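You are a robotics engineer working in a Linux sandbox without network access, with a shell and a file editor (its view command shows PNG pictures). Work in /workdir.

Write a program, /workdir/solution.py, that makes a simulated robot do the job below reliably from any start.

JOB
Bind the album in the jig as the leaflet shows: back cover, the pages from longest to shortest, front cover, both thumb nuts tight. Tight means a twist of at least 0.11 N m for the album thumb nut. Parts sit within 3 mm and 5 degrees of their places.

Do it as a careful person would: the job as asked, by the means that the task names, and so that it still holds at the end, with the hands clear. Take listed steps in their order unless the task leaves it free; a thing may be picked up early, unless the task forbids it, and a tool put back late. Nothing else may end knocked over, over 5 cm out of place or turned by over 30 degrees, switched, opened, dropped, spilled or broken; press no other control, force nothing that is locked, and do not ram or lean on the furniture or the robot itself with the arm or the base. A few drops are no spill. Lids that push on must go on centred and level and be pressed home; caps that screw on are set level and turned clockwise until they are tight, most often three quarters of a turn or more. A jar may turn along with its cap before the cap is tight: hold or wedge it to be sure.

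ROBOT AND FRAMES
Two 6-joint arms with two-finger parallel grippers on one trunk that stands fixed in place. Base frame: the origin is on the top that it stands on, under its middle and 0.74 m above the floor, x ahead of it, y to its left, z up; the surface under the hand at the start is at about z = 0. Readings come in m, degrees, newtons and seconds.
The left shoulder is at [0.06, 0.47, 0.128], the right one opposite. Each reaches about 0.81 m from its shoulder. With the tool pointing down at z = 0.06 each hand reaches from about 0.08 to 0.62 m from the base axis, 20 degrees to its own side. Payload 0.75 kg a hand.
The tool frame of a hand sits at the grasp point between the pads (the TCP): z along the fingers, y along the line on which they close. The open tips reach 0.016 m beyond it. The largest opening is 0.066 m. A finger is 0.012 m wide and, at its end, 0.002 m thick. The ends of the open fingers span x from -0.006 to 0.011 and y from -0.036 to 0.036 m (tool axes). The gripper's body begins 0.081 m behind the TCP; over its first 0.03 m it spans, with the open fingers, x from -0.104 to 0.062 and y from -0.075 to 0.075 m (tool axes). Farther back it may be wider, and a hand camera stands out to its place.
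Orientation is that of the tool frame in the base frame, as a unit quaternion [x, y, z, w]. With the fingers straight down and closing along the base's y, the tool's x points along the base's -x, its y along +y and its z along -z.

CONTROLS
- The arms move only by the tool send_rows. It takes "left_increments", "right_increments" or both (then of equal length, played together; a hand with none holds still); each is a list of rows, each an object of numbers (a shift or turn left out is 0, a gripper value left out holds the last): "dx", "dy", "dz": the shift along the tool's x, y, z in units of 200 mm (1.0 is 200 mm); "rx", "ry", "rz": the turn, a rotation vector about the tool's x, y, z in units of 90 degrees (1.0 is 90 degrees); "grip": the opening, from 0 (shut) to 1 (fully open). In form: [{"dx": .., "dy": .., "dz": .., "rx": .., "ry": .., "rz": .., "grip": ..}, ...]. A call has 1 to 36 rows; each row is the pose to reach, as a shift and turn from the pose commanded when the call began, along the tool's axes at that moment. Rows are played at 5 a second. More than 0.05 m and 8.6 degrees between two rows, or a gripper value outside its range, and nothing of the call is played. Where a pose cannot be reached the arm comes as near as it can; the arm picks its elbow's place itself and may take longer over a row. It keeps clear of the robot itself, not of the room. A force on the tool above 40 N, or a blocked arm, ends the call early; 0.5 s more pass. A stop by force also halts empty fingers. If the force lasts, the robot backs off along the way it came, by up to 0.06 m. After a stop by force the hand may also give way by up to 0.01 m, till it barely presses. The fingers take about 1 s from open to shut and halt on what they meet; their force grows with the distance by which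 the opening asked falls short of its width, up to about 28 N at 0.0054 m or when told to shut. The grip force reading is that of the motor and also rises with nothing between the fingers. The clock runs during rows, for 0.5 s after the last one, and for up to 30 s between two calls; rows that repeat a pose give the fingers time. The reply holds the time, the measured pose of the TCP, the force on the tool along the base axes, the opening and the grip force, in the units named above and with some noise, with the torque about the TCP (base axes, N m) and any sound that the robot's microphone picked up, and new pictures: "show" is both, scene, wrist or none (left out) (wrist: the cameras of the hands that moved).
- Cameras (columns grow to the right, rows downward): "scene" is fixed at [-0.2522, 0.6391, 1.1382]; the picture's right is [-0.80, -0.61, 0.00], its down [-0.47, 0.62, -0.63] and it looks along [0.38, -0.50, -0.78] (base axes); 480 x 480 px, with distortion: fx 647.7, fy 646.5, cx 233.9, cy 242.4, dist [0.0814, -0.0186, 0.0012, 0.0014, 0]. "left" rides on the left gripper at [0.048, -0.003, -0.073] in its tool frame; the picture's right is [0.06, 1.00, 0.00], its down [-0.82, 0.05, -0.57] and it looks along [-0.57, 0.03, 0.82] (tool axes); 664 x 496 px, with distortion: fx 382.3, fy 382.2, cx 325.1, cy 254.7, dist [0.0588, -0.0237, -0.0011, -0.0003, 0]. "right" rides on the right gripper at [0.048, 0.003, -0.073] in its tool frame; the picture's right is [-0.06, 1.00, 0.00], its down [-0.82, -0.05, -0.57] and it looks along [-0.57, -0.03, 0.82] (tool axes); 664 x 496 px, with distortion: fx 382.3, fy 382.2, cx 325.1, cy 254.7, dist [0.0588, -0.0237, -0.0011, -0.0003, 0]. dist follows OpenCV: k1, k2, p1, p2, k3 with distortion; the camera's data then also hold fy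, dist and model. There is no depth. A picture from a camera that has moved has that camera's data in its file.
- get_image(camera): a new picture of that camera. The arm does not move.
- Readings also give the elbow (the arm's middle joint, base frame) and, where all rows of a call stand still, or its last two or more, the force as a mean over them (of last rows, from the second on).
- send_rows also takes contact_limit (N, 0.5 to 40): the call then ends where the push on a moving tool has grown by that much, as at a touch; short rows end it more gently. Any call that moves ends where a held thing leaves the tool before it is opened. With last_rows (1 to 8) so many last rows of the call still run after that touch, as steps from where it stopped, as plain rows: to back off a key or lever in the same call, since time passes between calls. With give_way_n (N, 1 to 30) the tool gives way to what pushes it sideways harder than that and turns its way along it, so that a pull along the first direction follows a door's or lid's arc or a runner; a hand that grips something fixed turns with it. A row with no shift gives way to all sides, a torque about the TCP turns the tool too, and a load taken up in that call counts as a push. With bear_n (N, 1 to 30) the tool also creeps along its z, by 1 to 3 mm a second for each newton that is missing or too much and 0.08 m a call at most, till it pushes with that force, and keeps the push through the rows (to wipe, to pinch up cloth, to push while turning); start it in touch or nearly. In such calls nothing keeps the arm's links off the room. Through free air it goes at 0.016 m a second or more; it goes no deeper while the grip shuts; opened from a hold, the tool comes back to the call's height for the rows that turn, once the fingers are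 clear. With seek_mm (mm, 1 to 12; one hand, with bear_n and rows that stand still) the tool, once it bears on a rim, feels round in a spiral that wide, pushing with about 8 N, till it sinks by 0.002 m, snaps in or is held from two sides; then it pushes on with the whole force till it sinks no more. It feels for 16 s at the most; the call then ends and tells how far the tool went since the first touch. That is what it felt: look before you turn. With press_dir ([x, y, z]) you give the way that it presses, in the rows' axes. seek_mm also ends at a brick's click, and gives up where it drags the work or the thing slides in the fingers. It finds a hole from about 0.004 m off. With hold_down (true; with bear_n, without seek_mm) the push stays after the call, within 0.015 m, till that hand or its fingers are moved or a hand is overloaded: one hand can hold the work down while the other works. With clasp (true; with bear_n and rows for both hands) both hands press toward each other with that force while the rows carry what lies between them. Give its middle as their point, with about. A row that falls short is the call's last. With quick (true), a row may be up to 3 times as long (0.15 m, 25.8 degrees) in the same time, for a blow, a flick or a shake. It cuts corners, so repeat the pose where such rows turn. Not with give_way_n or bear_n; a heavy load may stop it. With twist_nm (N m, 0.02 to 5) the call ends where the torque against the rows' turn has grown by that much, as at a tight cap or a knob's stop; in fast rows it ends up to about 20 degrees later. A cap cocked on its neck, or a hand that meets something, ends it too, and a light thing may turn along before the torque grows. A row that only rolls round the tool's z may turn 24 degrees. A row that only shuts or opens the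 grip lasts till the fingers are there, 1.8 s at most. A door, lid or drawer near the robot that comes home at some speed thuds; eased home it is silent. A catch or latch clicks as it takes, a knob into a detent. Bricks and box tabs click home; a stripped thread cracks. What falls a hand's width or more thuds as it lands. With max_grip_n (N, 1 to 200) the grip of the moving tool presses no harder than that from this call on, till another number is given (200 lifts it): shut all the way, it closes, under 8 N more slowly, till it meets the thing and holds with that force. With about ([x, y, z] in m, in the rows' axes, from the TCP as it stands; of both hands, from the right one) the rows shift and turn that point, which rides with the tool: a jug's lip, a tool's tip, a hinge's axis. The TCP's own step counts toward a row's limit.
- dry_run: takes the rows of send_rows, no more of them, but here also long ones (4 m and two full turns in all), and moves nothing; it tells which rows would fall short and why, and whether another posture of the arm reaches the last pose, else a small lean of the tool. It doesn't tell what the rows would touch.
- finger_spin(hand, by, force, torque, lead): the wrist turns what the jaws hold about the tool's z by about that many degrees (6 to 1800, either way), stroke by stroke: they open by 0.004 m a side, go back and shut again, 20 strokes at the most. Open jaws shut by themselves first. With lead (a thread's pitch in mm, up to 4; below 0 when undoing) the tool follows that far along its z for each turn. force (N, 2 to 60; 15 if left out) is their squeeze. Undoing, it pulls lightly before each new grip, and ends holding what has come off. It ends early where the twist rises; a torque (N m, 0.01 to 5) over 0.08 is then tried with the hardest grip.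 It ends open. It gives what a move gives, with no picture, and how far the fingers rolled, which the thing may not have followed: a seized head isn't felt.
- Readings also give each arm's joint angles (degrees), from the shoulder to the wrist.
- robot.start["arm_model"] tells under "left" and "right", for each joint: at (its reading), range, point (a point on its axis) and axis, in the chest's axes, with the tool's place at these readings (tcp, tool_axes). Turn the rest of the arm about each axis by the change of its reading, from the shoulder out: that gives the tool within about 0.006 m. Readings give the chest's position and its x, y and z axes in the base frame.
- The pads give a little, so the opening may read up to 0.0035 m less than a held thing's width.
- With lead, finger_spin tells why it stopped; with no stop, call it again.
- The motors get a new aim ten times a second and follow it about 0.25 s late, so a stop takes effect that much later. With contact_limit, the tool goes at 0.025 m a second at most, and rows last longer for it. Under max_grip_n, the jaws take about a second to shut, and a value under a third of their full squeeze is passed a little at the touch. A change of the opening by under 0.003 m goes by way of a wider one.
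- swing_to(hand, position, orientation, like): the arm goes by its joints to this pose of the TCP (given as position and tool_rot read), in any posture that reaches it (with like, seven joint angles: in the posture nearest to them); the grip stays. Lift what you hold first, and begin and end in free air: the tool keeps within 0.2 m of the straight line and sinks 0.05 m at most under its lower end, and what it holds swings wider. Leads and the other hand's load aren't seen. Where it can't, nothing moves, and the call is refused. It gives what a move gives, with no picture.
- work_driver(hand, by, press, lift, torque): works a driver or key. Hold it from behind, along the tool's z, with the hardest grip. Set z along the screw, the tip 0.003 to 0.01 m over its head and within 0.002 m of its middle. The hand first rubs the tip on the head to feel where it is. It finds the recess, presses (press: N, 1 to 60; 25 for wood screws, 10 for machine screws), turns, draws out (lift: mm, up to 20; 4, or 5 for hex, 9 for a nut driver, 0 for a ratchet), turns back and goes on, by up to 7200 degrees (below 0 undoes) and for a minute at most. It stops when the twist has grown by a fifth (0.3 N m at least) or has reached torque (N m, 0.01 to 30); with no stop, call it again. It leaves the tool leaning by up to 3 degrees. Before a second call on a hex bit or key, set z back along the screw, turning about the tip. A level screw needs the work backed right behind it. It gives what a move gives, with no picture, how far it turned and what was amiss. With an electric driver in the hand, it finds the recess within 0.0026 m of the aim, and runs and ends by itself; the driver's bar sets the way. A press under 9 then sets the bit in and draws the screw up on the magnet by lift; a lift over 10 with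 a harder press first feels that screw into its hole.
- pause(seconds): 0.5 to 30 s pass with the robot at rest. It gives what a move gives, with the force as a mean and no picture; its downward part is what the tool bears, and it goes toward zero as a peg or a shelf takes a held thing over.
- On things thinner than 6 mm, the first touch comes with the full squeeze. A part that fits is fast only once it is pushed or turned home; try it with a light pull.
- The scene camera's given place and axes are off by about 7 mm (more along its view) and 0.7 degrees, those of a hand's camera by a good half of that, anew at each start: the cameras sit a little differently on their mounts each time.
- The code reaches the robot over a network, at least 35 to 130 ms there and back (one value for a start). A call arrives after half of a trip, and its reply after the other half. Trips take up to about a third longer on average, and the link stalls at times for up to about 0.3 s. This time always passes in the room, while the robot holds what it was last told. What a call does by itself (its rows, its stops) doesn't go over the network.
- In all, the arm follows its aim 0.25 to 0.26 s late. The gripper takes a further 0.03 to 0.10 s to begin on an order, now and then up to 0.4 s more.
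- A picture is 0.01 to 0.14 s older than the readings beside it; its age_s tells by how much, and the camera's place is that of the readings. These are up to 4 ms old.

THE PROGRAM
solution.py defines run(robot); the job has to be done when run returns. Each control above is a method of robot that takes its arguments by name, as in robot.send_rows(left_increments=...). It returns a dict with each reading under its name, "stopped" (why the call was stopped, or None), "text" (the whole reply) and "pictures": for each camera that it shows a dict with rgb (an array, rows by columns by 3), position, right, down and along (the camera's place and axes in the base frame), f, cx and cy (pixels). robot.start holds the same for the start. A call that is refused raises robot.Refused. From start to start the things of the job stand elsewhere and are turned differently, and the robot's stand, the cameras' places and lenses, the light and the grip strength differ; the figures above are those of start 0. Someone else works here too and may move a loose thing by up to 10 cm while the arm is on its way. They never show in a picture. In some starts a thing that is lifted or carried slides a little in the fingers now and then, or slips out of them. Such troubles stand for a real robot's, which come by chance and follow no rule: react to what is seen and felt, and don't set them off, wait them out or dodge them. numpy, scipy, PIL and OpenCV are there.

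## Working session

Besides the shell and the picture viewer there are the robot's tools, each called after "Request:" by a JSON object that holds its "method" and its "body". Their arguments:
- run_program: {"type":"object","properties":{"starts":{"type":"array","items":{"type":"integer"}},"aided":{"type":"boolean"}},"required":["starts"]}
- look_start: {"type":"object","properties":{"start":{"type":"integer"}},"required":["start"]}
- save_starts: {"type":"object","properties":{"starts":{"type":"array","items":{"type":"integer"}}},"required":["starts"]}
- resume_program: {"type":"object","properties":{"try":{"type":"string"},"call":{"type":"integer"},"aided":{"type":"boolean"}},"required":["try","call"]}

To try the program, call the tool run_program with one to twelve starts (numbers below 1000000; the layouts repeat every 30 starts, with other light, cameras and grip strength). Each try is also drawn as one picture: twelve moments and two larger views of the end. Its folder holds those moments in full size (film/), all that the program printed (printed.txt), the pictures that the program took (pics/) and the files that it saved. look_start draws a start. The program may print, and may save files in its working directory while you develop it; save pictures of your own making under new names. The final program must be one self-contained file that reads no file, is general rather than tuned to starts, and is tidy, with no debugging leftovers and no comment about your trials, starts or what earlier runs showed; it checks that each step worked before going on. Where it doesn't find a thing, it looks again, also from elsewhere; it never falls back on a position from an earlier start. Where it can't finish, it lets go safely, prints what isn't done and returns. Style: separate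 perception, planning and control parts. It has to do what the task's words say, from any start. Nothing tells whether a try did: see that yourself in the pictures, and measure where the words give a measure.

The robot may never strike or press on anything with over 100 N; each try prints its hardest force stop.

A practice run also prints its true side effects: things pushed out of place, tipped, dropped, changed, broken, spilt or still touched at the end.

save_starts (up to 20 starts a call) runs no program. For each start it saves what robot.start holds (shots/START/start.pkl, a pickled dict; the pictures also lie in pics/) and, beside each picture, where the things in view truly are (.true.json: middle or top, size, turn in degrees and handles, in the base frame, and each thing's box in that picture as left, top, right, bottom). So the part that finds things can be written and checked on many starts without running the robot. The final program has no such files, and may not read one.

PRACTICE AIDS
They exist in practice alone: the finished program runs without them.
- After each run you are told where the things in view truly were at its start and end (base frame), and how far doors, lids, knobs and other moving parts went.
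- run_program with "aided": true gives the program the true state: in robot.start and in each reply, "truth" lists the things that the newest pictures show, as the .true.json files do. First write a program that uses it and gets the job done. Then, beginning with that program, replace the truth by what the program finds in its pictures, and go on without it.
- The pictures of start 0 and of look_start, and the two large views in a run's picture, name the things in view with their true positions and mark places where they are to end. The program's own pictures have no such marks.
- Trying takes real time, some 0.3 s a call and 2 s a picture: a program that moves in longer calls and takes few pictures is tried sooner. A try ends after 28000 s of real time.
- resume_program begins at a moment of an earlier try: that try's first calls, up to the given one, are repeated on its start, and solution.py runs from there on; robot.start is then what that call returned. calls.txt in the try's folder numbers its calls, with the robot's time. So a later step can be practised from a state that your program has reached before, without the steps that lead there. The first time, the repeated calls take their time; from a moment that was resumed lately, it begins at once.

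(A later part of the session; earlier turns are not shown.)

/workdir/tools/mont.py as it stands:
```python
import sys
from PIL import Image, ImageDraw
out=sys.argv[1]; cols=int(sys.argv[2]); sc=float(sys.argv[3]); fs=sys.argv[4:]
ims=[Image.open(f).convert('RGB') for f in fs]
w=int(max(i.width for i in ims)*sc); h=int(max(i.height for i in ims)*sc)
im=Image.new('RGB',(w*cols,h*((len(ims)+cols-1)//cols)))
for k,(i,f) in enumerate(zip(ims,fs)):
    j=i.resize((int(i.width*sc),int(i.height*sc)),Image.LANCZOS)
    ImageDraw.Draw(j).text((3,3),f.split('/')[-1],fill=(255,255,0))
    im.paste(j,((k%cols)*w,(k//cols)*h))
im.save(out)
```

Request:
{"method": "run_program", "body": {"starts": [134,135,136,137,138,139,140,141,142,143,144,145]}}

```text
start 134: the program ran to its end; ended at 949 s after 711 calls; force stops 0; side effects: none; picture: runs/047_start134/film.png
truly, at the start (base frame, m): binding jig middle [0.285, -0.03, 0.013], turned -90.0 degrees; album back cover middle [0.307, 0.16, 0.034], turned -10.0 degrees; album page middle [0.316, -0.36, 0.018], turned 8.0 degrees; album page middle [0.296, -0.21, 0.018], turned 8.0 degrees; album page middle [0.346, 0.384, 0.018], turned -10.0 degrees; album page middle [0.327, -0.436, 0.018], turned 8.0 degrees; album page middle [0.306, -0.285, 0.018], turned 8.0 degrees; album page middle [0.32, 0.235, 0.018], turned -10.0 degrees; album front cover middle [0.333, 0.31, 0.018], turned -10.0 degrees; album thumb nut middle [0.194, 0.218, 0.013], turned -100.0 degrees; album thumb nut middle [0.165, -0.248, 0.013], turned 39.0 degrees; album leaflet middle [0.582, -0.026, 0.133], turned -88.0 degrees; first album board middle [0.302, 0.276, 0.008], turned -100.0 degrees; second album board middle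 [0.287, -0.326, 0.008], turned -82.0 degrees
truly, at the end (base frame, m): binding jig middle [0.285, -0.03, 0.013], turned -90.0 degrees; album back cover middle [0.285, -0.03, 0.04], turned -90.0 degrees; album page middle [0.286, -0.026, 0.028], turned -90.0 degrees; album page middle [0.284, -0.021, 0.031], turned -90.0 degrees; album page middle [0.286, -0.016, 0.034], turned -89.0 degrees; album page middle [0.285, -0.011, 0.037], turned -90.0 degrees; album page middle [0.286, -0.006, 0.04], turned -90.0 degrees; album page middle [0.286, -0.001, 0.043], turned -90.0 degrees; album front cover middle [0.285, 0.004, 0.046], turned -90.0 degrees; album thumb nut middle [0.305, 0.033, 0.055], turned -133.0 degrees; album thumb nut middle [0.304, -0.027, 0.055], turned 3.0 degrees; second album board middle [0.287, -0.326, 0.008], turned -82.0 degrees; first album board middle [0.302, 0.276, 0.008], turned -100.0 degrees

start 135: the program ran to its end; ended at 1201 s after 857 calls; force stops 0; side effects: none; picture: runs/047_start135/film.png
truly, at the start (base frame, m): binding jig middle [0.335, -0.08, 0.013], turned -90.0 degrees; album back cover middle [0.346, 0.092, 0.034], turned -8.0 degrees; album page middle [0.359, -0.396, 0.018], turned 1.0 degrees; album page middle [0.358, -0.244, 0.018], turned 1.0 degrees; album page middle [0.378, 0.318, 0.018], turned -8.0 degrees; album page middle [0.36, -0.472, 0.018], turned 1.0 degrees; album page middle [0.358, -0.32, 0.018], turned 1.0 degrees; album page middle [0.356, 0.168, 0.018], turned -8.0 degrees; album front cover middle [0.367, 0.243, 0.018], turned -8.0 degrees; album thumb nut middle [0.218, 0.156, 0.013], turned -27.0 degrees; album thumb nut middle [0.236, -0.283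, 0.013], turned -89.0 degrees; first album board middle [0.337, 0.209, 0.008], turned -98.0 degrees; album leaflet middle [0.613, -0.069, 0.133], turned -87.0 degrees; second album board middle [0.334, -0.358, 0.008], turned -89.0 degrees
truly, at the end (base frame, m): binding jig middle [0.335, -0.08, 0.013], turned -90.0 degrees; album back cover middle [0.335, -0.079, 0.04], turned -90.0 degrees; album page middle [0.336, -0.074, 0.028], turned -90.0 degrees; album page middle [0.336, -0.07, 0.031], turned -90.0 degrees; album page middle [0.336, -0.065, 0.034], turned -90.0 degrees; album page middle [0.336, -0.061, 0.037], turned -90.0 degrees; album page middle [0.335, -0.055, 0.04], turned -90.0 degrees; album page middle [0.336, -0.05, 0.043], turned -91.0 degrees; album front cover middle [0.335, -0.045, 0.046], turned -91.0 degrees; album thumb nut middle [0.355, -0.016, 0.055], turned 122.0 degrees; album thumb nut middle [0.354, -0.076, 0.055], turned -111.0 degrees; second album board middle [0.334, -0.358, 0.008], turned -89.0 degrees; first album board middle [0.325, 0.197, 0.008], turned -100.0 degrees
the left arm stopped: stopped in row 10 (left hand): the held thing left the tool; the commanded pose is now the measured one
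the fingers did not get down to the second thumb nut
the fingers did not close on the second thumb nut
the fingers did not close on the second thumb nut

start 136: the program ran to its end; ended at 987 s after 725 calls; force stops 0; side effects: none; picture: runs/047_start136/film.png
truly, at the start (base frame, m): binding jig middle [0.285, -0.03, 0.013], turned -90.0 degrees; album back cover middle [0.311, 0.156, 0.034], turned -12.0 degrees; album page middle [0.315, -0.378, 0.018], turned -17.0 degrees; album page middle [0.358, -0.232, 0.018], turned -17.0 degrees; album page middle [0.359, 0.378, 0.018], turned -12.0 degrees; album page middle [0.293, -0.451, 0.018], turned -17.0 degrees; album page middle [0.337, -0.305, 0.018], turned -17.0 degrees; album page middle [0.327, 0.23, 0.018], turned -12.0 degrees; album front cover middle [0.343, 0.304, 0.018], turned -12.0 degrees; album thumb nut middle [0.2, 0.219, 0.013], turned -102.0 degrees; album thumb nut middle [0.23, -0.234, 0.013], turned -107.0 degrees; second album board middle [0.302, -0.334, 0.008], turned -107.0 degrees; album leaflet middle [0.581, -0.01, 0.133], turned -89.0 degrees; first album board middle [0.311, 0.272, 0.008], turned -102.0 degrees
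truly, at the end (base frame, m): binding jig middle [0.285, -0.03, 0.013], turned -90.0 degrees; album back cover middle [0.285, -0.03, 0.04], turned -90.0 degrees; album page middle [0.285, -0.026, 0.028], turned -90.0 degrees; album page middle [0.285, -0.021, 0.031], turned -91.0 degrees; album page middle [0.285, -0.016, 0.034], turned -90.0 degrees; album page middle [0.284, -0.011, 0.037], turned -91.0 degrees; album page middle [0.285, -0.006, 0.04], turned -90.0 degrees; album page middle [0.285, 0.0, 0.043], turned -90.0 degrees; album front cover middle [0.285, 0.004, 0.046], turned -91.0 degrees; album thumb nut middle [0.305, 0.034, 0.055], turned -134.0 degrees; album thumb nut middle [0.304, -0.026, 0.055], turned -121.0 degrees; second album board middle [0.302, -0.334, 0.008], turned -107.0 degrees; first album board middle [0.311, 0.272, 0.008], turned -102.0 degrees

start 137: the program ran to its end; ended at 1073 s after 717 calls; force stops 0; side effects: none; picture: runs/047_start137/film.png
truly, at the start (base frame, m): binding jig middle [0.283, 0.037, 0.013], turned -173.0 degrees; album back cover middle [0.305, 0.151, 0.034], turned -2.0 degrees; album page middle [0.309, -0.349, 0.018], turned 3.0 degrees; album page middle [0.301, -0.197, 0.018], turned 3.0 degrees; album page middle [0.313, 0.379, 0.018], turned -2.0 degrees; album page middle [0.313, -0.425, 0.018], turned 3.0 degrees; album page middle [0.305, -0.273, 0.018], turned 3.0 degrees; album page middle [0.308, 0.227, 0.018], turned -2.0 degrees; album front cover middle [0.311, 0.303, 0.018], turned -2.0 degrees; album thumb nut middle [0.184, 0.194, 0.013], turned -92.0 degrees; album thumb nut middle [0.181, -0.241, 0.013], turned -87.0 degrees; second album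 board middle [0.282, -0.312, 0.008], turned -87.0 degrees; first album board middle [0.284, 0.266, 0.008], turned -92.0 degrees; album leaflet middle [0.575, -0.027, 0.133], turned -92.0 degrees
truly, at the end (base frame, m): binding jig middle [0.283, 0.037, 0.013], turned -173.0 degrees; album back cover middle [0.282, 0.037, 0.04], turned -173.0 degrees; album page middle [0.286, 0.038, 0.028], turned -172.0 degrees; album page middle [0.29, 0.039, 0.031], turned -173.0 degrees; album page middle [0.296, 0.04, 0.034], turned -173.0 degrees; album page middle [0.301, 0.041, 0.037], turned -173.0 degrees; album page middle [0.306, 0.041, 0.04], turned -173.0 degrees; album page middle [0.311, 0.041, 0.043], turned -173.0 degrees; album front cover middle [0.316, 0.042, 0.046], turned -173.0 degrees; album thumb nut middle [0.348, 0.027, 0.055], turned -108.0 degrees; album thumb nut middle [0.289, 0.019, 0.055], turned -103.0 degrees; second album board middle [0.282, -0.312, 0.008], turned -87.0 degrees; first album board middle [0.284, 0.266, 0.008], turned -92.0 degrees

start 138: the program ran to its end; ended at 992 s after 739 calls; force stops 0; side effects: none; picture: runs/047_start138/film.png
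truly, at the start (base frame, m): binding jig middle [0.335, 0.07, 0.013], turned -90.0 degrees; album back cover middle [0.361, 0.232, 0.034], turned -2.0 degrees; album page middle [0.349, -0.261, 0.018], turned -12.0 degrees; album page middle [0.38, -0.112, 0.018], turned -12.0 degrees; album page middle [0.367, 0.46, 0.018], turned -2.0 degrees; album page middle [0.333, -0.335, 0.018], turned -12.0 degrees; album page middle [0.364, -0.186, 0.018], turned -12.0 degrees; album page middle [0.363, 0.308, 0.018], turned -2.0 degrees; album front cover middle [0.365, 0.384, 0.018], turned -2.0 degrees; album thumb nut middle [0.253, -0.124, 0.013], turned -102.0 degrees; first album board middle [0.339, 0.346, 0.008], turned -92.0 degrees; second album board middle [0.332, -0.218, 0.008], turned -102.0 degrees; album leaflet middle [0.635, 0.052, 0.133], turned -91.0 degrees
truly, at the end (base frame, m): binding jig middle [0.335, 0.07, 0.013], turned -90.0 degrees; album back cover middle [0.335, 0.07, 0.04], turned -90.0 degrees; album page middle [0.335, 0.073, 0.028], turned -91.0 degrees; album page middle [0.336, 0.08, 0.031], turned -90.0 degrees; album page middle [0.336, 0.084, 0.034], turned -90.0 degrees; album page middle [0.336, 0.088, 0.037], turned -90.0 degrees; album page middle [0.336, 0.094, 0.04], turned -90.0 degrees; album page middle [0.336, 0.099, 0.043], turned -90.0 degrees; album front cover middle [0.336, 0.104, 0.046], turned -90.0 degrees; album thumb nut middle [0.355, 0.134, 0.055], turned -125.0 degrees; album thumb nut middle [0.354, 0.074, 0.055], turned -116.0 degrees; first album board middle [0.339, 0.346, 0.008], turned -92.0 degrees; second album board middle [0.332, -0.218, 0.008], turned -102.0 degrees
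the first thumb nut has moved
the left arm stopped: stopped in row 6 (left hand): the held thing left the tool; the commanded pose is now the measured one

start 139: the program ran to its end; ended at 978 s after 746 calls; force stops 0; side effects: none; picture: runs/047_start139/film.png
truly, at the start (base frame, m): binding jig middle [0.285, -0.08, 0.013], turned -90.0 degrees; album back cover middle [0.31, 0.097, 0.034], turned -6.0 degrees; album page middle [0.324, -0.398, 0.018], turned -4.0 degrees; album page middle [0.334, -0.246, 0.018], turned -4.0 degrees; album page middle [0.335, 0.323, 0.018], turned -6.0 degrees; album page middle [0.319, -0.474, 0.018], turned -4.0 degrees; album page middle [0.329, -0.322, 0.018], turned -4.0 degrees; album page middle [0.318, 0.172, 0.018], turned -6.0 degrees; album front cover middle [0.326, 0.248, 0.018], turned -6.0 degrees; album thumb nut middle [0.193, 0.148, 0.013], turned -96.0 degrees; album thumb nut middle [0.21, -0.276, 0.013], turned -94.0 degrees; second album board middle [0.302, -0.358, 0.008], turned -94.0 degrees; first album board middle [0.297, 0.213, 0.008], turned -96.0 degrees; album leaflet middle [0.567, -0.065, 0.133], turned -87.0 degrees
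truly, at the end (base frame, m): binding jig middle [0.285, -0.08, 0.013], turned -90.0 degrees; album back cover middle [0.285, -0.081, 0.04], turned -90.0 degrees; album page middle [0.285, -0.076, 0.028], turned -90.0 degrees; album page middle [0.285, -0.071, 0.031], turned -90.0 degrees; album page middle [0.285, -0.066, 0.034], turned -90.0 degrees; album page middle [0.285, -0.061, 0.037], turned -90.0 degrees; album page middle [0.285, -0.056, 0.04], turned -90.0 degrees; album page middle [0.285, -0.051, 0.043], turned -90.0 degrees; album front cover middle [0.285, -0.046, 0.046], turned -90.0 degrees; album thumb nut middle [0.304, -0.017, 0.055], turned -122.0 degrees; album thumb nut middle [0.304, -0.077, 0.055], turned -110.0 degrees; second album board middle [0.302, -0.358, 0.008], turned -94.0 degrees; first album board middle [0.297, 0.213, 0.008], turned -96.0 degrees

start 140: the program ran to its end; ended at 1002 s after 705 calls; force stops 0; side effects: none; picture: runs/047_start140/film.png
truly, at the start (base frame, m): binding jig middle [0.235, 0.02, 0.013], turned -90.0 degrees; album back cover middle [0.291, 0.187, 0.034], turned 5.0 degrees; album page middle [0.292, -0.324, 0.018], turned 6.0 degrees; album page middle [0.277, -0.173, 0.018], turned 6.0 degrees; album page middle [0.272, 0.415, 0.018], turned 5.0 degrees; album page middle [0.3, -0.4, 0.018], turned 6.0 degrees; album page middle [0.284, -0.249, 0.018], turned 6.0 degrees; album page middle [0.284, 0.263, 0.018], turned 5.0 degrees; album front cover middle [0.278, 0.339, 0.018], turned 5.0 degrees; album thumb nut middle [0.166, 0.215, 0.013], turned -85.0 degrees; album thumb nut middle [0.177, -0.222, 0.013], turned -88.0 degrees; album leaflet middle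 [0.526, 0.04, 0.133], turned -94.0 degrees; second album board middle [0.263, -0.289, 0.008], turned -84.0 degrees; first album board middle [0.256, 0.299, 0.008], turned -85.0 degrees
truly, at the end (base frame, m): binding jig middle [0.235, 0.02, 0.013], turned -90.0 degrees; album back cover middle [0.235, 0.02, 0.04], turned -90.0 degrees; album page middle [0.235, 0.024, 0.028], turned -89.0 degrees; album page middle [0.235, 0.03, 0.031], turned -90.0 degrees; album page middle [0.236, 0.035, 0.034], turned -90.0 degrees; album page middle [0.236, 0.04, 0.037], turned -90.0 degrees; album page middle [0.236, 0.045, 0.04], turned -90.0 degrees; album page middle [0.236, 0.05, 0.043], turned -90.0 degrees; album front cover middle [0.236, 0.055, 0.046], turned -91.0 degrees; album thumb nut middle [0.254, 0.084, 0.055], turned -111.0 degrees; album thumb nut middle [0.254, 0.024, 0.055], turned -110.0 degrees; first album board middle [0.256, 0.299, 0.008], turned -85.0 degrees; second album board middle [0.263, -0.289, 0.008], turned -84.0 degrees

start 141: the program ran to its end; ended at 1026 s after 748 calls; force stops 0; side effects: none; picture: runs/047_start141/film.png
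truly, at the start (base frame, m): binding jig middle [0.285, -0.08, 0.013], turned -90.0 degrees; album back cover middle [0.313, 0.101, 0.034], turned 3.0 degrees; album page middle [0.338, -0.395, 0.018], turned 4.0 degrees; album page middle [0.327, -0.244, 0.018], turned 4.0 degrees; album page middle [0.299, 0.329, 0.018], turned 3.0 degrees; album page middle [0.344, -0.471, 0.018], turned 4.0 degrees; album page middle [0.333, -0.32, 0.018], turned 4.0 degrees; album page middle [0.308, 0.177, 0.018], turned 3.0 degrees; album front cover middle [0.304, 0.253, 0.018], turned 3.0 degrees; album thumb nut middle [0.189, 0.132, 0.013], turned -87.0 degrees; album thumb nut middle [0.208, -0.29, 0.013], turned -86.0 degrees; first album board middle [0.281, 0.214, 0.008], turned -87.0 degrees; album leaflet middle [0.566, -0.064, 0.133], turned -88.0 degrees; second album board middle [0.311, -0.359, 0.008], turned -86.0 degrees
truly, at the end (base frame, m): binding jig middle [0.285, -0.08, 0.013], turned -90.0 degrees; album back cover middle [0.284, -0.08, 0.04], turned -90.0 degrees; album page middle [0.283, -0.076, 0.028], turned -90.0 degrees; album page middle [0.283, -0.071, 0.031], turned -90.0 degrees; album page middle [0.284, -0.066, 0.034], turned -90.0 degrees; album page middle [0.284, -0.06, 0.037], turned -90.0 degrees; album page middle [0.284, -0.056, 0.04], turned -91.0 degrees; album page middle [0.284, -0.051, 0.043], turned -90.0 degrees; album front cover middle [0.284, -0.046, 0.046], turned -90.0 degrees; album thumb nut middle [0.303, -0.016, 0.055], turned -111.0 degrees; album thumb nut middle [0.303, -0.076, 0.055], turned -103.0 degrees; second album board middle [0.31, -0.359, 0.008], turned -86.0 degrees; first album board middle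 [0.281, 0.214, 0.008], turned -87.0 degrees

start 142: the program ran to its end; ended at 1065 s after 761 calls; force stops 0; side effects: none; picture: runs/047_start142/film.png
truly, at the start (base frame, m): binding jig middle [0.252, -0.09, 0.013], turned 148.0 degrees; album back cover middle [0.248, 0.091, 0.034], turned -6.0 degrees; album page middle [0.279, -0.39, 0.018], turned 0.0 degrees; album page middle [0.277, -0.238, 0.018], turned 0.0 degrees; album page middle [0.272, 0.317, 0.018], turned -6.0 degrees; album page middle [0.279, -0.466, 0.018], turned 0.0 degrees; album page middle [0.278, -0.314, 0.018], turned 0.0 degrees; album page middle [0.256, 0.166, 0.018], turned -6.0 degrees; album front cover middle [0.264, 0.242, 0.018], turned -6.0 degrees; album thumb nut middle [0.13, 0.141, 0.013], turned -96.0 degrees; album leaflet middle [0.529, -0.074, 0.133], turned -88.0 degrees; second album board middle [0.253, -0.352, 0.008], turned -90.0 degrees; first album board middle [0.235, 0.207, 0.008], turned -96.0 degrees
truly, at the end (base frame, m): binding jig middle [0.252, -0.09, 0.013], turned 148.0 degrees; album back cover middle [0.252, -0.09, 0.04], turned -33.0 degrees; album page middle [0.248, -0.087, 0.028], turned -32.0 degrees; album page middle [0.244, -0.085, 0.031], turned -33.0 degrees; album page middle [0.24, -0.081, 0.034], turned -32.0 degrees; album page middle [0.236, -0.08, 0.037], turned -32.0 degrees; album page middle [0.232, -0.076, 0.04], turned -32.0 degrees; album page middle [0.228, -0.073, 0.043], turned -32.0 degrees; album front cover middle [0.223, -0.071, 0.046], turned -33.0 degrees; album thumb nut middle [0.208, -0.039, 0.055], turned -130.0 degrees; album thumb nut middle [0.259, -0.072,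 0.055], turned -114.0 degrees; second album board middle [0.253, -0.352, 0.008], turned -90.0 degrees; first album board middle [0.235, 0.207, 0.008], turned -96.0 degrees

start 143: the program ran to its end; ended at 949 s after 728 calls; force stops 0; side effects: none; picture: runs/047_start143/film.png
truly, at the start (base frame, m): binding jig middle [0.326, -0.035, 0.013], turned -57.0 degrees; album back cover middle [0.355, 0.156, 0.034], turned -6.0 degrees; album page middle [0.389, -0.364, 0.018], turned 9.0 degrees; album page middle [0.365, -0.213, 0.018], turned 9.0 degrees; album page middle [0.378, 0.383, 0.018], turned -6.0 degrees; album page middle [0.401, -0.439, 0.018], turned 9.0 degrees; album page middle [0.377, -0.288, 0.018], turned 9.0 degrees; album page middle [0.363, 0.231, 0.018], turned -6.0 degrees; album front cover middle [0.37, 0.307, 0.018], turned -6.0 degrees; album thumb nut middle [0.237, 0.206, 0.013], turned -96.0 degrees; album thumb nut middle [0.25, -0.27, 0.013], turned -81.0 degrees; first album board middle [0.342, 0.272, 0.008], turned -96.0 degrees; second album board middle [0.358, -0.33, 0.008], turned -81.0 degrees; album leaflet middle [0.623, -0.042, 0.133], turned -89.0 degrees
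truly, at the end (base frame, m): binding jig middle [0.326, -0.035, 0.013], turned -57.0 degrees; album back cover middle [0.326, -0.035, 0.04], turned -57.0 degrees; album page middle [0.323, -0.031, 0.028], turned -58.0 degrees; album page middle [0.321, -0.026, 0.031], turned -58.0 degrees; album page middle [0.319, -0.022, 0.034], turned -57.0 degrees; album page middle [0.315, -0.019, 0.037], turned -58.0 degrees; album page middle [0.312, -0.015, 0.04], turned -58.0 degrees; album page middle [0.31, -0.009, 0.043], turned -58.0 degrees; album front cover middle [0.308, -0.005, 0.046], turned -57.0 degrees; album thumb nut middle [0.307, 0.03, 0.055], turned -131.0 degrees; album thumb nut middle [0.34, -0.021, 0.055], turned -91.0 degrees; second album board middle [0.358, -0.33, 0.008], turned -81.0 degrees; first album board middle [0.342, 0.272, 0.008], turned -96.0 degrees

start 144: the program ran to its end; ended at 944 s after 716 calls; force stops 0; side effects: none; picture: runs/047_start144/film.png
truly, at the start (base frame, m): binding jig middle [0.235, 0.048, 0.013], turned 170.0 degrees; album back cover middle [0.303, 0.178, 0.034], turned 6.0 degrees; album page middle [0.271, -0.291, 0.018], turned 1.0 degrees; album page middle [0.269, -0.139, 0.018], turned 1.0 degrees; album page middle [0.279, 0.405, 0.018], turned 6.0 degrees; album page middle [0.271, -0.367, 0.018], turned 1.0 degrees; album page middle [0.27, -0.215, 0.018], turned 1.0 degrees; album page middle [0.295, 0.253, 0.018], turned 6.0 degrees; album front cover middle [0.287, 0.329, 0.018], turned 6.0 degrees; album thumb nut middle [0.178, 0.184, 0.013], turned -133.0 degrees; album thumb nut middle [0.147, -0.179, 0.013], turned -89.0 degrees; first album board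 middle [0.266, 0.289, 0.008], turned -84.0 degrees; second album board middle [0.245, -0.254, 0.008], turned -89.0 degrees; album leaflet middle [0.534, 0.023, 0.133], turned -91.0 degrees
truly, at the end (base frame, m): binding jig middle [0.235, 0.048, 0.013], turned 170.0 degrees; album back cover middle [0.236, 0.048, 0.04], turned -10.0 degrees; album page middle [0.231, 0.048, 0.028], turned -10.0 degrees; album page middle [0.226, 0.049, 0.031], turned -10.0 degrees; album page middle [0.223, 0.05, 0.034], turned -10.0 degrees; album page middle [0.218, 0.052, 0.037], turned -10.0 degrees; album page middle [0.212, 0.053, 0.04], turned -10.0 degrees; album page middle [0.207, 0.053, 0.043], turned -10.0 degrees; album front cover middle [0.203, 0.054, 0.046], turned -10.0 degrees; album thumb nut middle [0.235, 0.068, 0.055], turned -162.0 degrees; album thumb nut middle [0.176, 0.078, 0.055], turned -110.0 degrees; first album board middle [0.266, 0.289, 0.008], turned -84.0 degrees; second album board middle [0.245, -0.254, 0.008], turned -89.0 degrees
the back cover is caught; lifting it again

start 145: the program ran to its end; ended at 1004 s after 742 calls; force stops 0; side effects: none; picture: runs/047_start145/film.png
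truly, at the start (base frame, m): binding jig middle [0.285, -0.03, 0.013], turned -90.0 degrees; album back cover middle [0.311, 0.129, 0.034], turned 2.0 degrees; album page middle [0.314, -0.355, 0.018], turned 9.0 degrees; album page middle [0.29, -0.205, 0.018], turned 9.0 degrees; album page middle [0.304, 0.357, 0.018], turned 2.0 degrees; album page middle [0.326, -0.43, 0.018], turned 9.0 degrees; album page middle [0.302, -0.28, 0.018], turned 9.0 degrees; album page middle [0.309, 0.205, 0.018], turned 2.0 degrees; album front cover middle [0.306, 0.281, 0.018], turned 2.0 degrees; album thumb nut middle [0.199, 0.183, 0.013], turned -71.0 degrees; album thumb nut middle [0.175, -0.262, 0.013], turned -81.0 degrees; first album board middle [0.282, 0.243, 0.008], turned -88.0 degrees; second album board middle [0.283, -0.322, 0.008], turned -81.0 degrees; album leaflet middle [0.571, -0.036, 0.133], turned -90.0 degrees
truly, at the end (base frame, m): binding jig middle [0.285, -0.03, 0.013], turned -90.0 degrees; album back cover middle [0.285, -0.03, 0.04], turned -90.0 degrees; album page middle [0.285, -0.027, 0.028], turned -91.0 degrees; album page middle [0.284, -0.022, 0.031], turned -91.0 degrees; album page middle [0.285, -0.015, 0.034], turned -91.0 degrees; album page middle [0.285, -0.011, 0.037], turned -89.0 degrees; album page middle [0.285, -0.006, 0.04], turned -90.0 degrees; album page middle [0.285, 0.0, 0.043], turned -91.0 degrees; album front cover middle [0.286, 0.005, 0.046], turned -91.0 degrees; album thumb nut middle [0.305, 0.034, 0.055], turned -109.0 degrees; album thumb nut middle [0.304, -0.026, 0.055], turned -111.0 degrees; second album board middle [0.283, -0.322, 0.008], turned -81.0 degrees; first album board middle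 [0.282, 0.243, 0.008], turned -88.0 degrees
the left arm stopped: stopped in row 6 (left hand): the held thing left the tool; the commanded pose is now the measured one
```

```bash
cd /workdir && awk '/STEP second thumb nut/{f=1} f' runs/047_start135/log.txt | grep -v "     fit \(post\|back\|front\|jig\|first\)" | grep -v "follow\|posts\|TEXT\|noticed" | cut -c1-170 | sed -n 8,125p | grep -v "move . to.*F \[-\?[0-4]\.., -\?[0-4]\.., -\?[0-5]\..\]"
```

```text
[765.2 c551 p94]     fit second thumb nut 1.00 101/41 d [-0.59  0.79  0.57  0.73  0.09  0.32] sd [0.18 0.29 0.34 0.46 0.51 2.98]
[767.4 c552 p94]   opening l 35 -> 0.0351 0.1
[769.4 c554 p94]   lowered, left 0.7
[773.5 c558 p94]   lowered, left -0.6
[774.9 c559 p94]   opening l 0 -> 0.0203 28.1
[777.3 c562 p95]     fit second thumb nut 0.99 69/24 d [-0.99  0.01  1.02 -0.06  0.79 -0.  ] sd [0.41 0.1  0.36 0.39 0.45 2.  ]
[777.3 c562 p95]   held True [  1.89  -0.11 -19.79  -0.26 -10.27  -0.5 ]
[782.2 c564 p95] send_rows {} STOPPED stopped in row 10 (left hand): the held thing left the tool; the commanded pose is now the measured one
[782.2 c564 p95] PRINT the left arm stopped: stopped in row 10 (left hand): the held thing left the tool; the commanded pose is now the measured one
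[785.3 c566 p95]   opening l 35 -> 0.0349 0.0
[786.3 c567 p95]   move l to [354.33 -14.23 115.   119.7    9.99] err [-0.2   0.29  1.2  -0.11  0.31 -0.06] F [-5.5, 8.6, -3.3]
[787.7 c568 p95]   opening l 66 -> 0.0661 0.0
[795.8 c570 p95]   move r to [ 322.38  -65.73  170.   -122.98    0.  ] err [-2.58 -0.97 -2.52  0.62  0.35  0.63] F [-5.5, -7.9, -2.8]
[796.9 c572 p96]   find second thumb nut pic 96 False
[800.6 c573 p96]   move r to [ 305.42  -21.51  140.   -172.98    0.  ] err [-0.46  1.07  0.73  0.12 -0.33 -0.56] F [-4.3, -8.1, -0.9]
[801.6 c575 p97]   find second thumb nut pic 97 [319.68  90.37  17.14 121.06  89.47]
[807.5 c576 p97] PICK second thumb nut left [319.68  90.37  17.14 121.06  89.47] grip [  11.63   -0.    -16.15   76.07   -0.   -163.14] cost 4.0 lean 0
[815.1 c577 p97]   move l to [335.9  163.48  98.77  77.49  40.  ] err [-4.37 -4.89  0.23  0.61 -0.66  0.61] F [-5.8, 4.7, 0.1]
[816.2 c579 p98]     fit second thumb nut 0.86 88/42 d [-1.37  0.12  0.17 -0.85  2.07  0.15] sd [0.79 0.17 0.79 0.67 0.75 2.98]
[818.5 c580 p98]   move l to [327.78 128.81  57.01  78.01  40.  ] err [-2.08 -2.66 -0.24  0.85  0.07  0.22] F [-5.0, 5.0, 2.7]
[819.6 c582 p99]     fit second thumb nut 0.93 97/44 d [-0.29  0.15  0.41  0.02  1.    0.06] sd [0.41 0.15 0.45 0.56 0.63 2.99]
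[821.7 c583 p99]   opening l 35 -> 0.035 0.1
[824.0 c585 p99]   lowered, left 0.7
[826.9 c588 p99]   move l to [323.7  109.77  33.75  78.07  40.  ] err [ 0.48  1.1   2.14 -0.81 -0.57  0.25] F [-0.8, 2.4, 6.8]
[827.9 c589 p99]   move l to [323.44 108.57  32.3   78.07  40.  ] err [ 1.    1.06  3.89 -0.82 -0.93 -0.16] F [-1.3, 5.0, 7.4]
[828.9 c590 p99]   move l to [323.41 108.41  32.11  78.07  40.  ] err [ 1.13  0.73  3.88 -0.8  -0.89 -0.09] F [-4.7, 7.2, 9.6]
[828.9 c590 p99]   lowered, left 7.6
[830.4 c591 p99] PRINT the fingers did not get down to the second thumb nut
[831.4 c592 p99]   opening l 35 -> 0.0349 0.1
[834.8 c594 p99]   opening l 66 -> 0.066 0.1
[834.8 c594 p99] PICK second thumb nut left [319.54  90.08  17.39 170.74  89.52] grip [  11.63   -0.    -16.15   76.07   -0.   -163.14] cost 4.0 lean 0
[836.9 c595 p99]   move l to [335.02 163.35  99.02  78.07  40.  ] err [-0.57 -0.87 -0.82 -0.02  0.01  0.5 ] F [5.3, -3.8, -0.9]
[837.9 c597 p100]     fit second thumb nut 0.86 90/40 d [-1.2   0.08  0.98 -0.1   1.18  0.22] sd [0.77 0.23 0.81 0.68 0.78 2.97]
[841.3 c600 p101]     fit second thumb nut 0.91 96/44 d [-0.29  0.03  0.02  0.03  0.58  0.15] sd [0.42 0.22 0.51 0.64 0.67 2.98]
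[843.3 c601 p101]   opening l 35 -> 0.0349 0.2
[844.5 c602 p101]   move l to [326.74 124.53  51.92  78.1   40.  ] err [ 1.56  0.17 -0.47 -0.15  0.01 -0.04] F [-6.0, 4.4, 0.1]
[845.7 c603 p101]   lowered, left 0.6
[848.8 c606 p101]   move l to [323.64 109.82  33.99  78.1   40.  ] err [ 1.62  0.85  1.94  0.01 -0.33  0.23] F [-5.1, 5.4, 5.5]
[849.8 c607 p101]   move l to [323.38 108.57  32.47  78.1   40.  ] err [ 2.27  1.07  3.36 -0.15 -0.44 -0.39] F [-4.9, 7.8, 8.2]
[850.8 c608 p101]   move l to [323.33 108.36  32.21  78.1   40.  ] err [ 2.59 -0.64  3.32 -0.26 -0.54 -0.43] F [-3.9, 8.0, 11.1]
[851.7 c609 p101]   move l to [322.82 105.91  29.24  78.1   40.  ] err [ 3.49 -1.51  6.56 -0.43 -0.56  0.33] F [-3.9, 9.5, 15.0]
[852.9 c610 p101]   move l to [322.82 105.91  29.24  78.1   40.  ] err [ 3.45 -2.26  6.28 -0.62 -0.74  0.33] F [2.5, 4.7, 18.0]
[852.9 c610 p101]   lowered, left 3.8
[854.3 c611 p101]   opening l 0 -> 0.0002 21.9
[856.5 c612 p101]   opening l 35 -> 0.0347 0.0
[860.4 c614 p101]   opening l 66 -> 0.0659 0.0
[860.4 c614 p101] PRINT the fingers did not close on the second thumb nut
[868.1 c617 p102]   find second thumb nut pic 102 [304.37  76.51  15.28  73.73  89.42]
[868.1 c617 p102] PICK second thumb nut left [304.37  76.51  15.28  73.73  89.42] grip [  11.63   -0.    -16.15   76.07   -0.   -163.14] cost 4.0 lean 0
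[874.0 c620 p103]     fit second thumb nut 0.71 75/39 d [-2.78 -0.35  1.67 -0.4   1.62  0.3 ] sd [0.74 0.21 0.83 0.79 0.75 2.96]
[878.2 c623 p104]     fit second thumb nut 0.67 68/44 d [-0.78 -0.05  0.52 -0.09  1.55 -0.04] sd [0.41 0.21 0.51 0.69 0.68 2.99]
[880.4 c624 p104]   opening l 35 -> 0.0349 0.1
[883.7 c627 p104]   lowered, left -0.0
[895.9 c637 p104]   lowered, left 0.5
[904.5 c644 p104]   move l to [284.97 113.56  58.53 117.92  40.  ] err [-1.07 -1.    0.3   0.22 -0.6   0.19] F [4.0, -6.0, -3.7]
[907.0 c646 p104]   move l to [288.03 107.78  50.73 117.92  40.  ] err [-1.19 -0.79  0.81  0.35 -0.36 -0.22] F [-3.4, 5.2, 1.3]
[908.4 c647 p104]   move l to [289.48 105.04  47.04 117.92  40.  ] err [-0.45 -1.39  1.74  0.06 -0.23 -0.39] F [-2.6, 5.0, 2.9]
[908.4 c647 p104]   lowered, left 0.7
[910.3 c649 p104]   move l to [290.08 103.91  45.52 117.92  40.  ] err [-0.6  -1.43  1.1   0.23 -0.33 -0.15] F [-2.3, 5.1, 2.3]
[911.3 c650 p104]   move l to [290.47 103.18  44.53 117.92  40.  ] err [-0.68 -0.36 -0.03  0.07 -0.09 -0.16] F [-2.9, 5.2, 2.4]
[912.7 c651 p104]   move l to [292.48  99.38  39.41 117.92  40.  ] err [-0.56 -0.76  0.59  0.24 -0.23 -0.45] F [-3.0, 5.1, 2.6]
[914.3 c652 p104]   move l to [294.46  95.65  34.38 117.92  40.  ] err [ 0.21 -1.39  1.85  0.3  -0.38 -0.45] F [-3.3, 5.9, 4.5]
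[915.3 c653 p104]   move l to [295.39  93.89  32.01 117.92  40.  ] err [-0.08 -1.35  4.93  0.15 -0.85  2.26] F [-3.7, 6.7, 6.4]
[916.8 c654 p104]   move l to [296.49  91.82  29.21 117.92  40.  ] err [ 2.   -4.02  7.53  0.16 -1.68 -0.29] F [-3.9, 7.6, 8.2]
[918.0 c655 p104]   move l to [296.49  91.82  29.21 117.92  40.  ] err [ 2.39 -4.41  7.31  0.05 -1.64 -0.58] F [-2.5, 3.5, 8.1]
[919.0 c656 p104]   move l to [296.49  91.82  29.21 117.92  40.  ] err [ 2.45 -4.47  7.26  0.14 -1.61 -0.34] F [-2.8, 3.6, 10.4]
[919.0 c656 p104]   lowered, left 2.3
[920.5 c657 p104]   opening l 0 -> 0.0 21.5
[922.1 c658 p104]   opening l 35 -> 0.0347 0.0
[929.7 c660 p104]   opening l 66 -> 0.066 0.0
[929.7 c660 p104] PRINT the fingers did not close on the second thumb nut
```

```bash
cd /workdir && python3 tools/mont.py view/a.png 3 0.7 runs/047_start135/fit_{097,099,102,104,105,107}.jpg; awk '/^\[929.7/{f=1} f' runs/047_start135/log.txt | grep "PICK\|find\|opening . 0\|STEP" | head -8 | cut -c1-190
```

```text
[934.1 c663 p105]   find second thumb nut pic 105 [ 302.55   49.59   14.49 -168.62   85.48]
[934.1 c663 p105] PICK second thumb nut left [ 302.55   49.59   14.49 -168.62   85.48] grip [  11.63   -0.    -16.15   76.07   -0.   -163.14] cost 4.0 lean 0
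[958.6 c679 p107]   opening l 0 -> 0.0204 27.9
[989.3 c697 p109]   find second thumb nut pic 109 [218.35 156.38   5.39  -0.38   0.  ]
[989.3 c697 p109] STEP second thumb nut
[994.2 c700 p110] PICK second thumb nut left [218.34 156.37   5.39  -0.93   0.  ] grip [  1.55   0.   -21.68   0.   -10.     0.  ] cost 0.5 lean 0
[1010.2 c713 p112]   opening l 0 -> 0.021 27.8
[1040.6 c742 p116] STEP second thumb nutTraceback (most recent call last):
  File "/workdir/tools/mont.py", line 4, in <module>
    ims=[Image.open(f).convert('RGB') for f in fs]
         ~~~~~~~~~~^^^
    fp = builtins.open(filename, "rb")
FileNotFoundError: [Errno 2] No such file or directory: 'runs/047_start135/fit_097.jpg'
```

View /workdir/view/a.png

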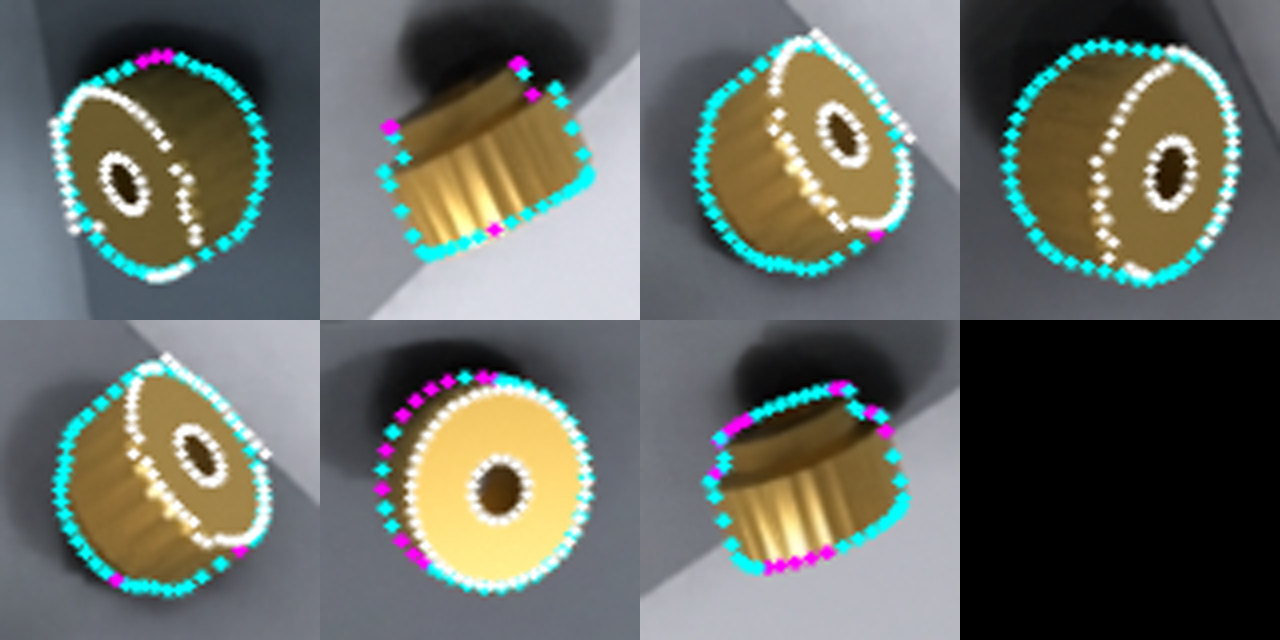

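```bash
cd /workdir && python3 tools/mont.py view/b.png 2 0.8 runs/047_start135/fit_{098,099,103,106}.jpg && echo ok
```

```text
ok
```

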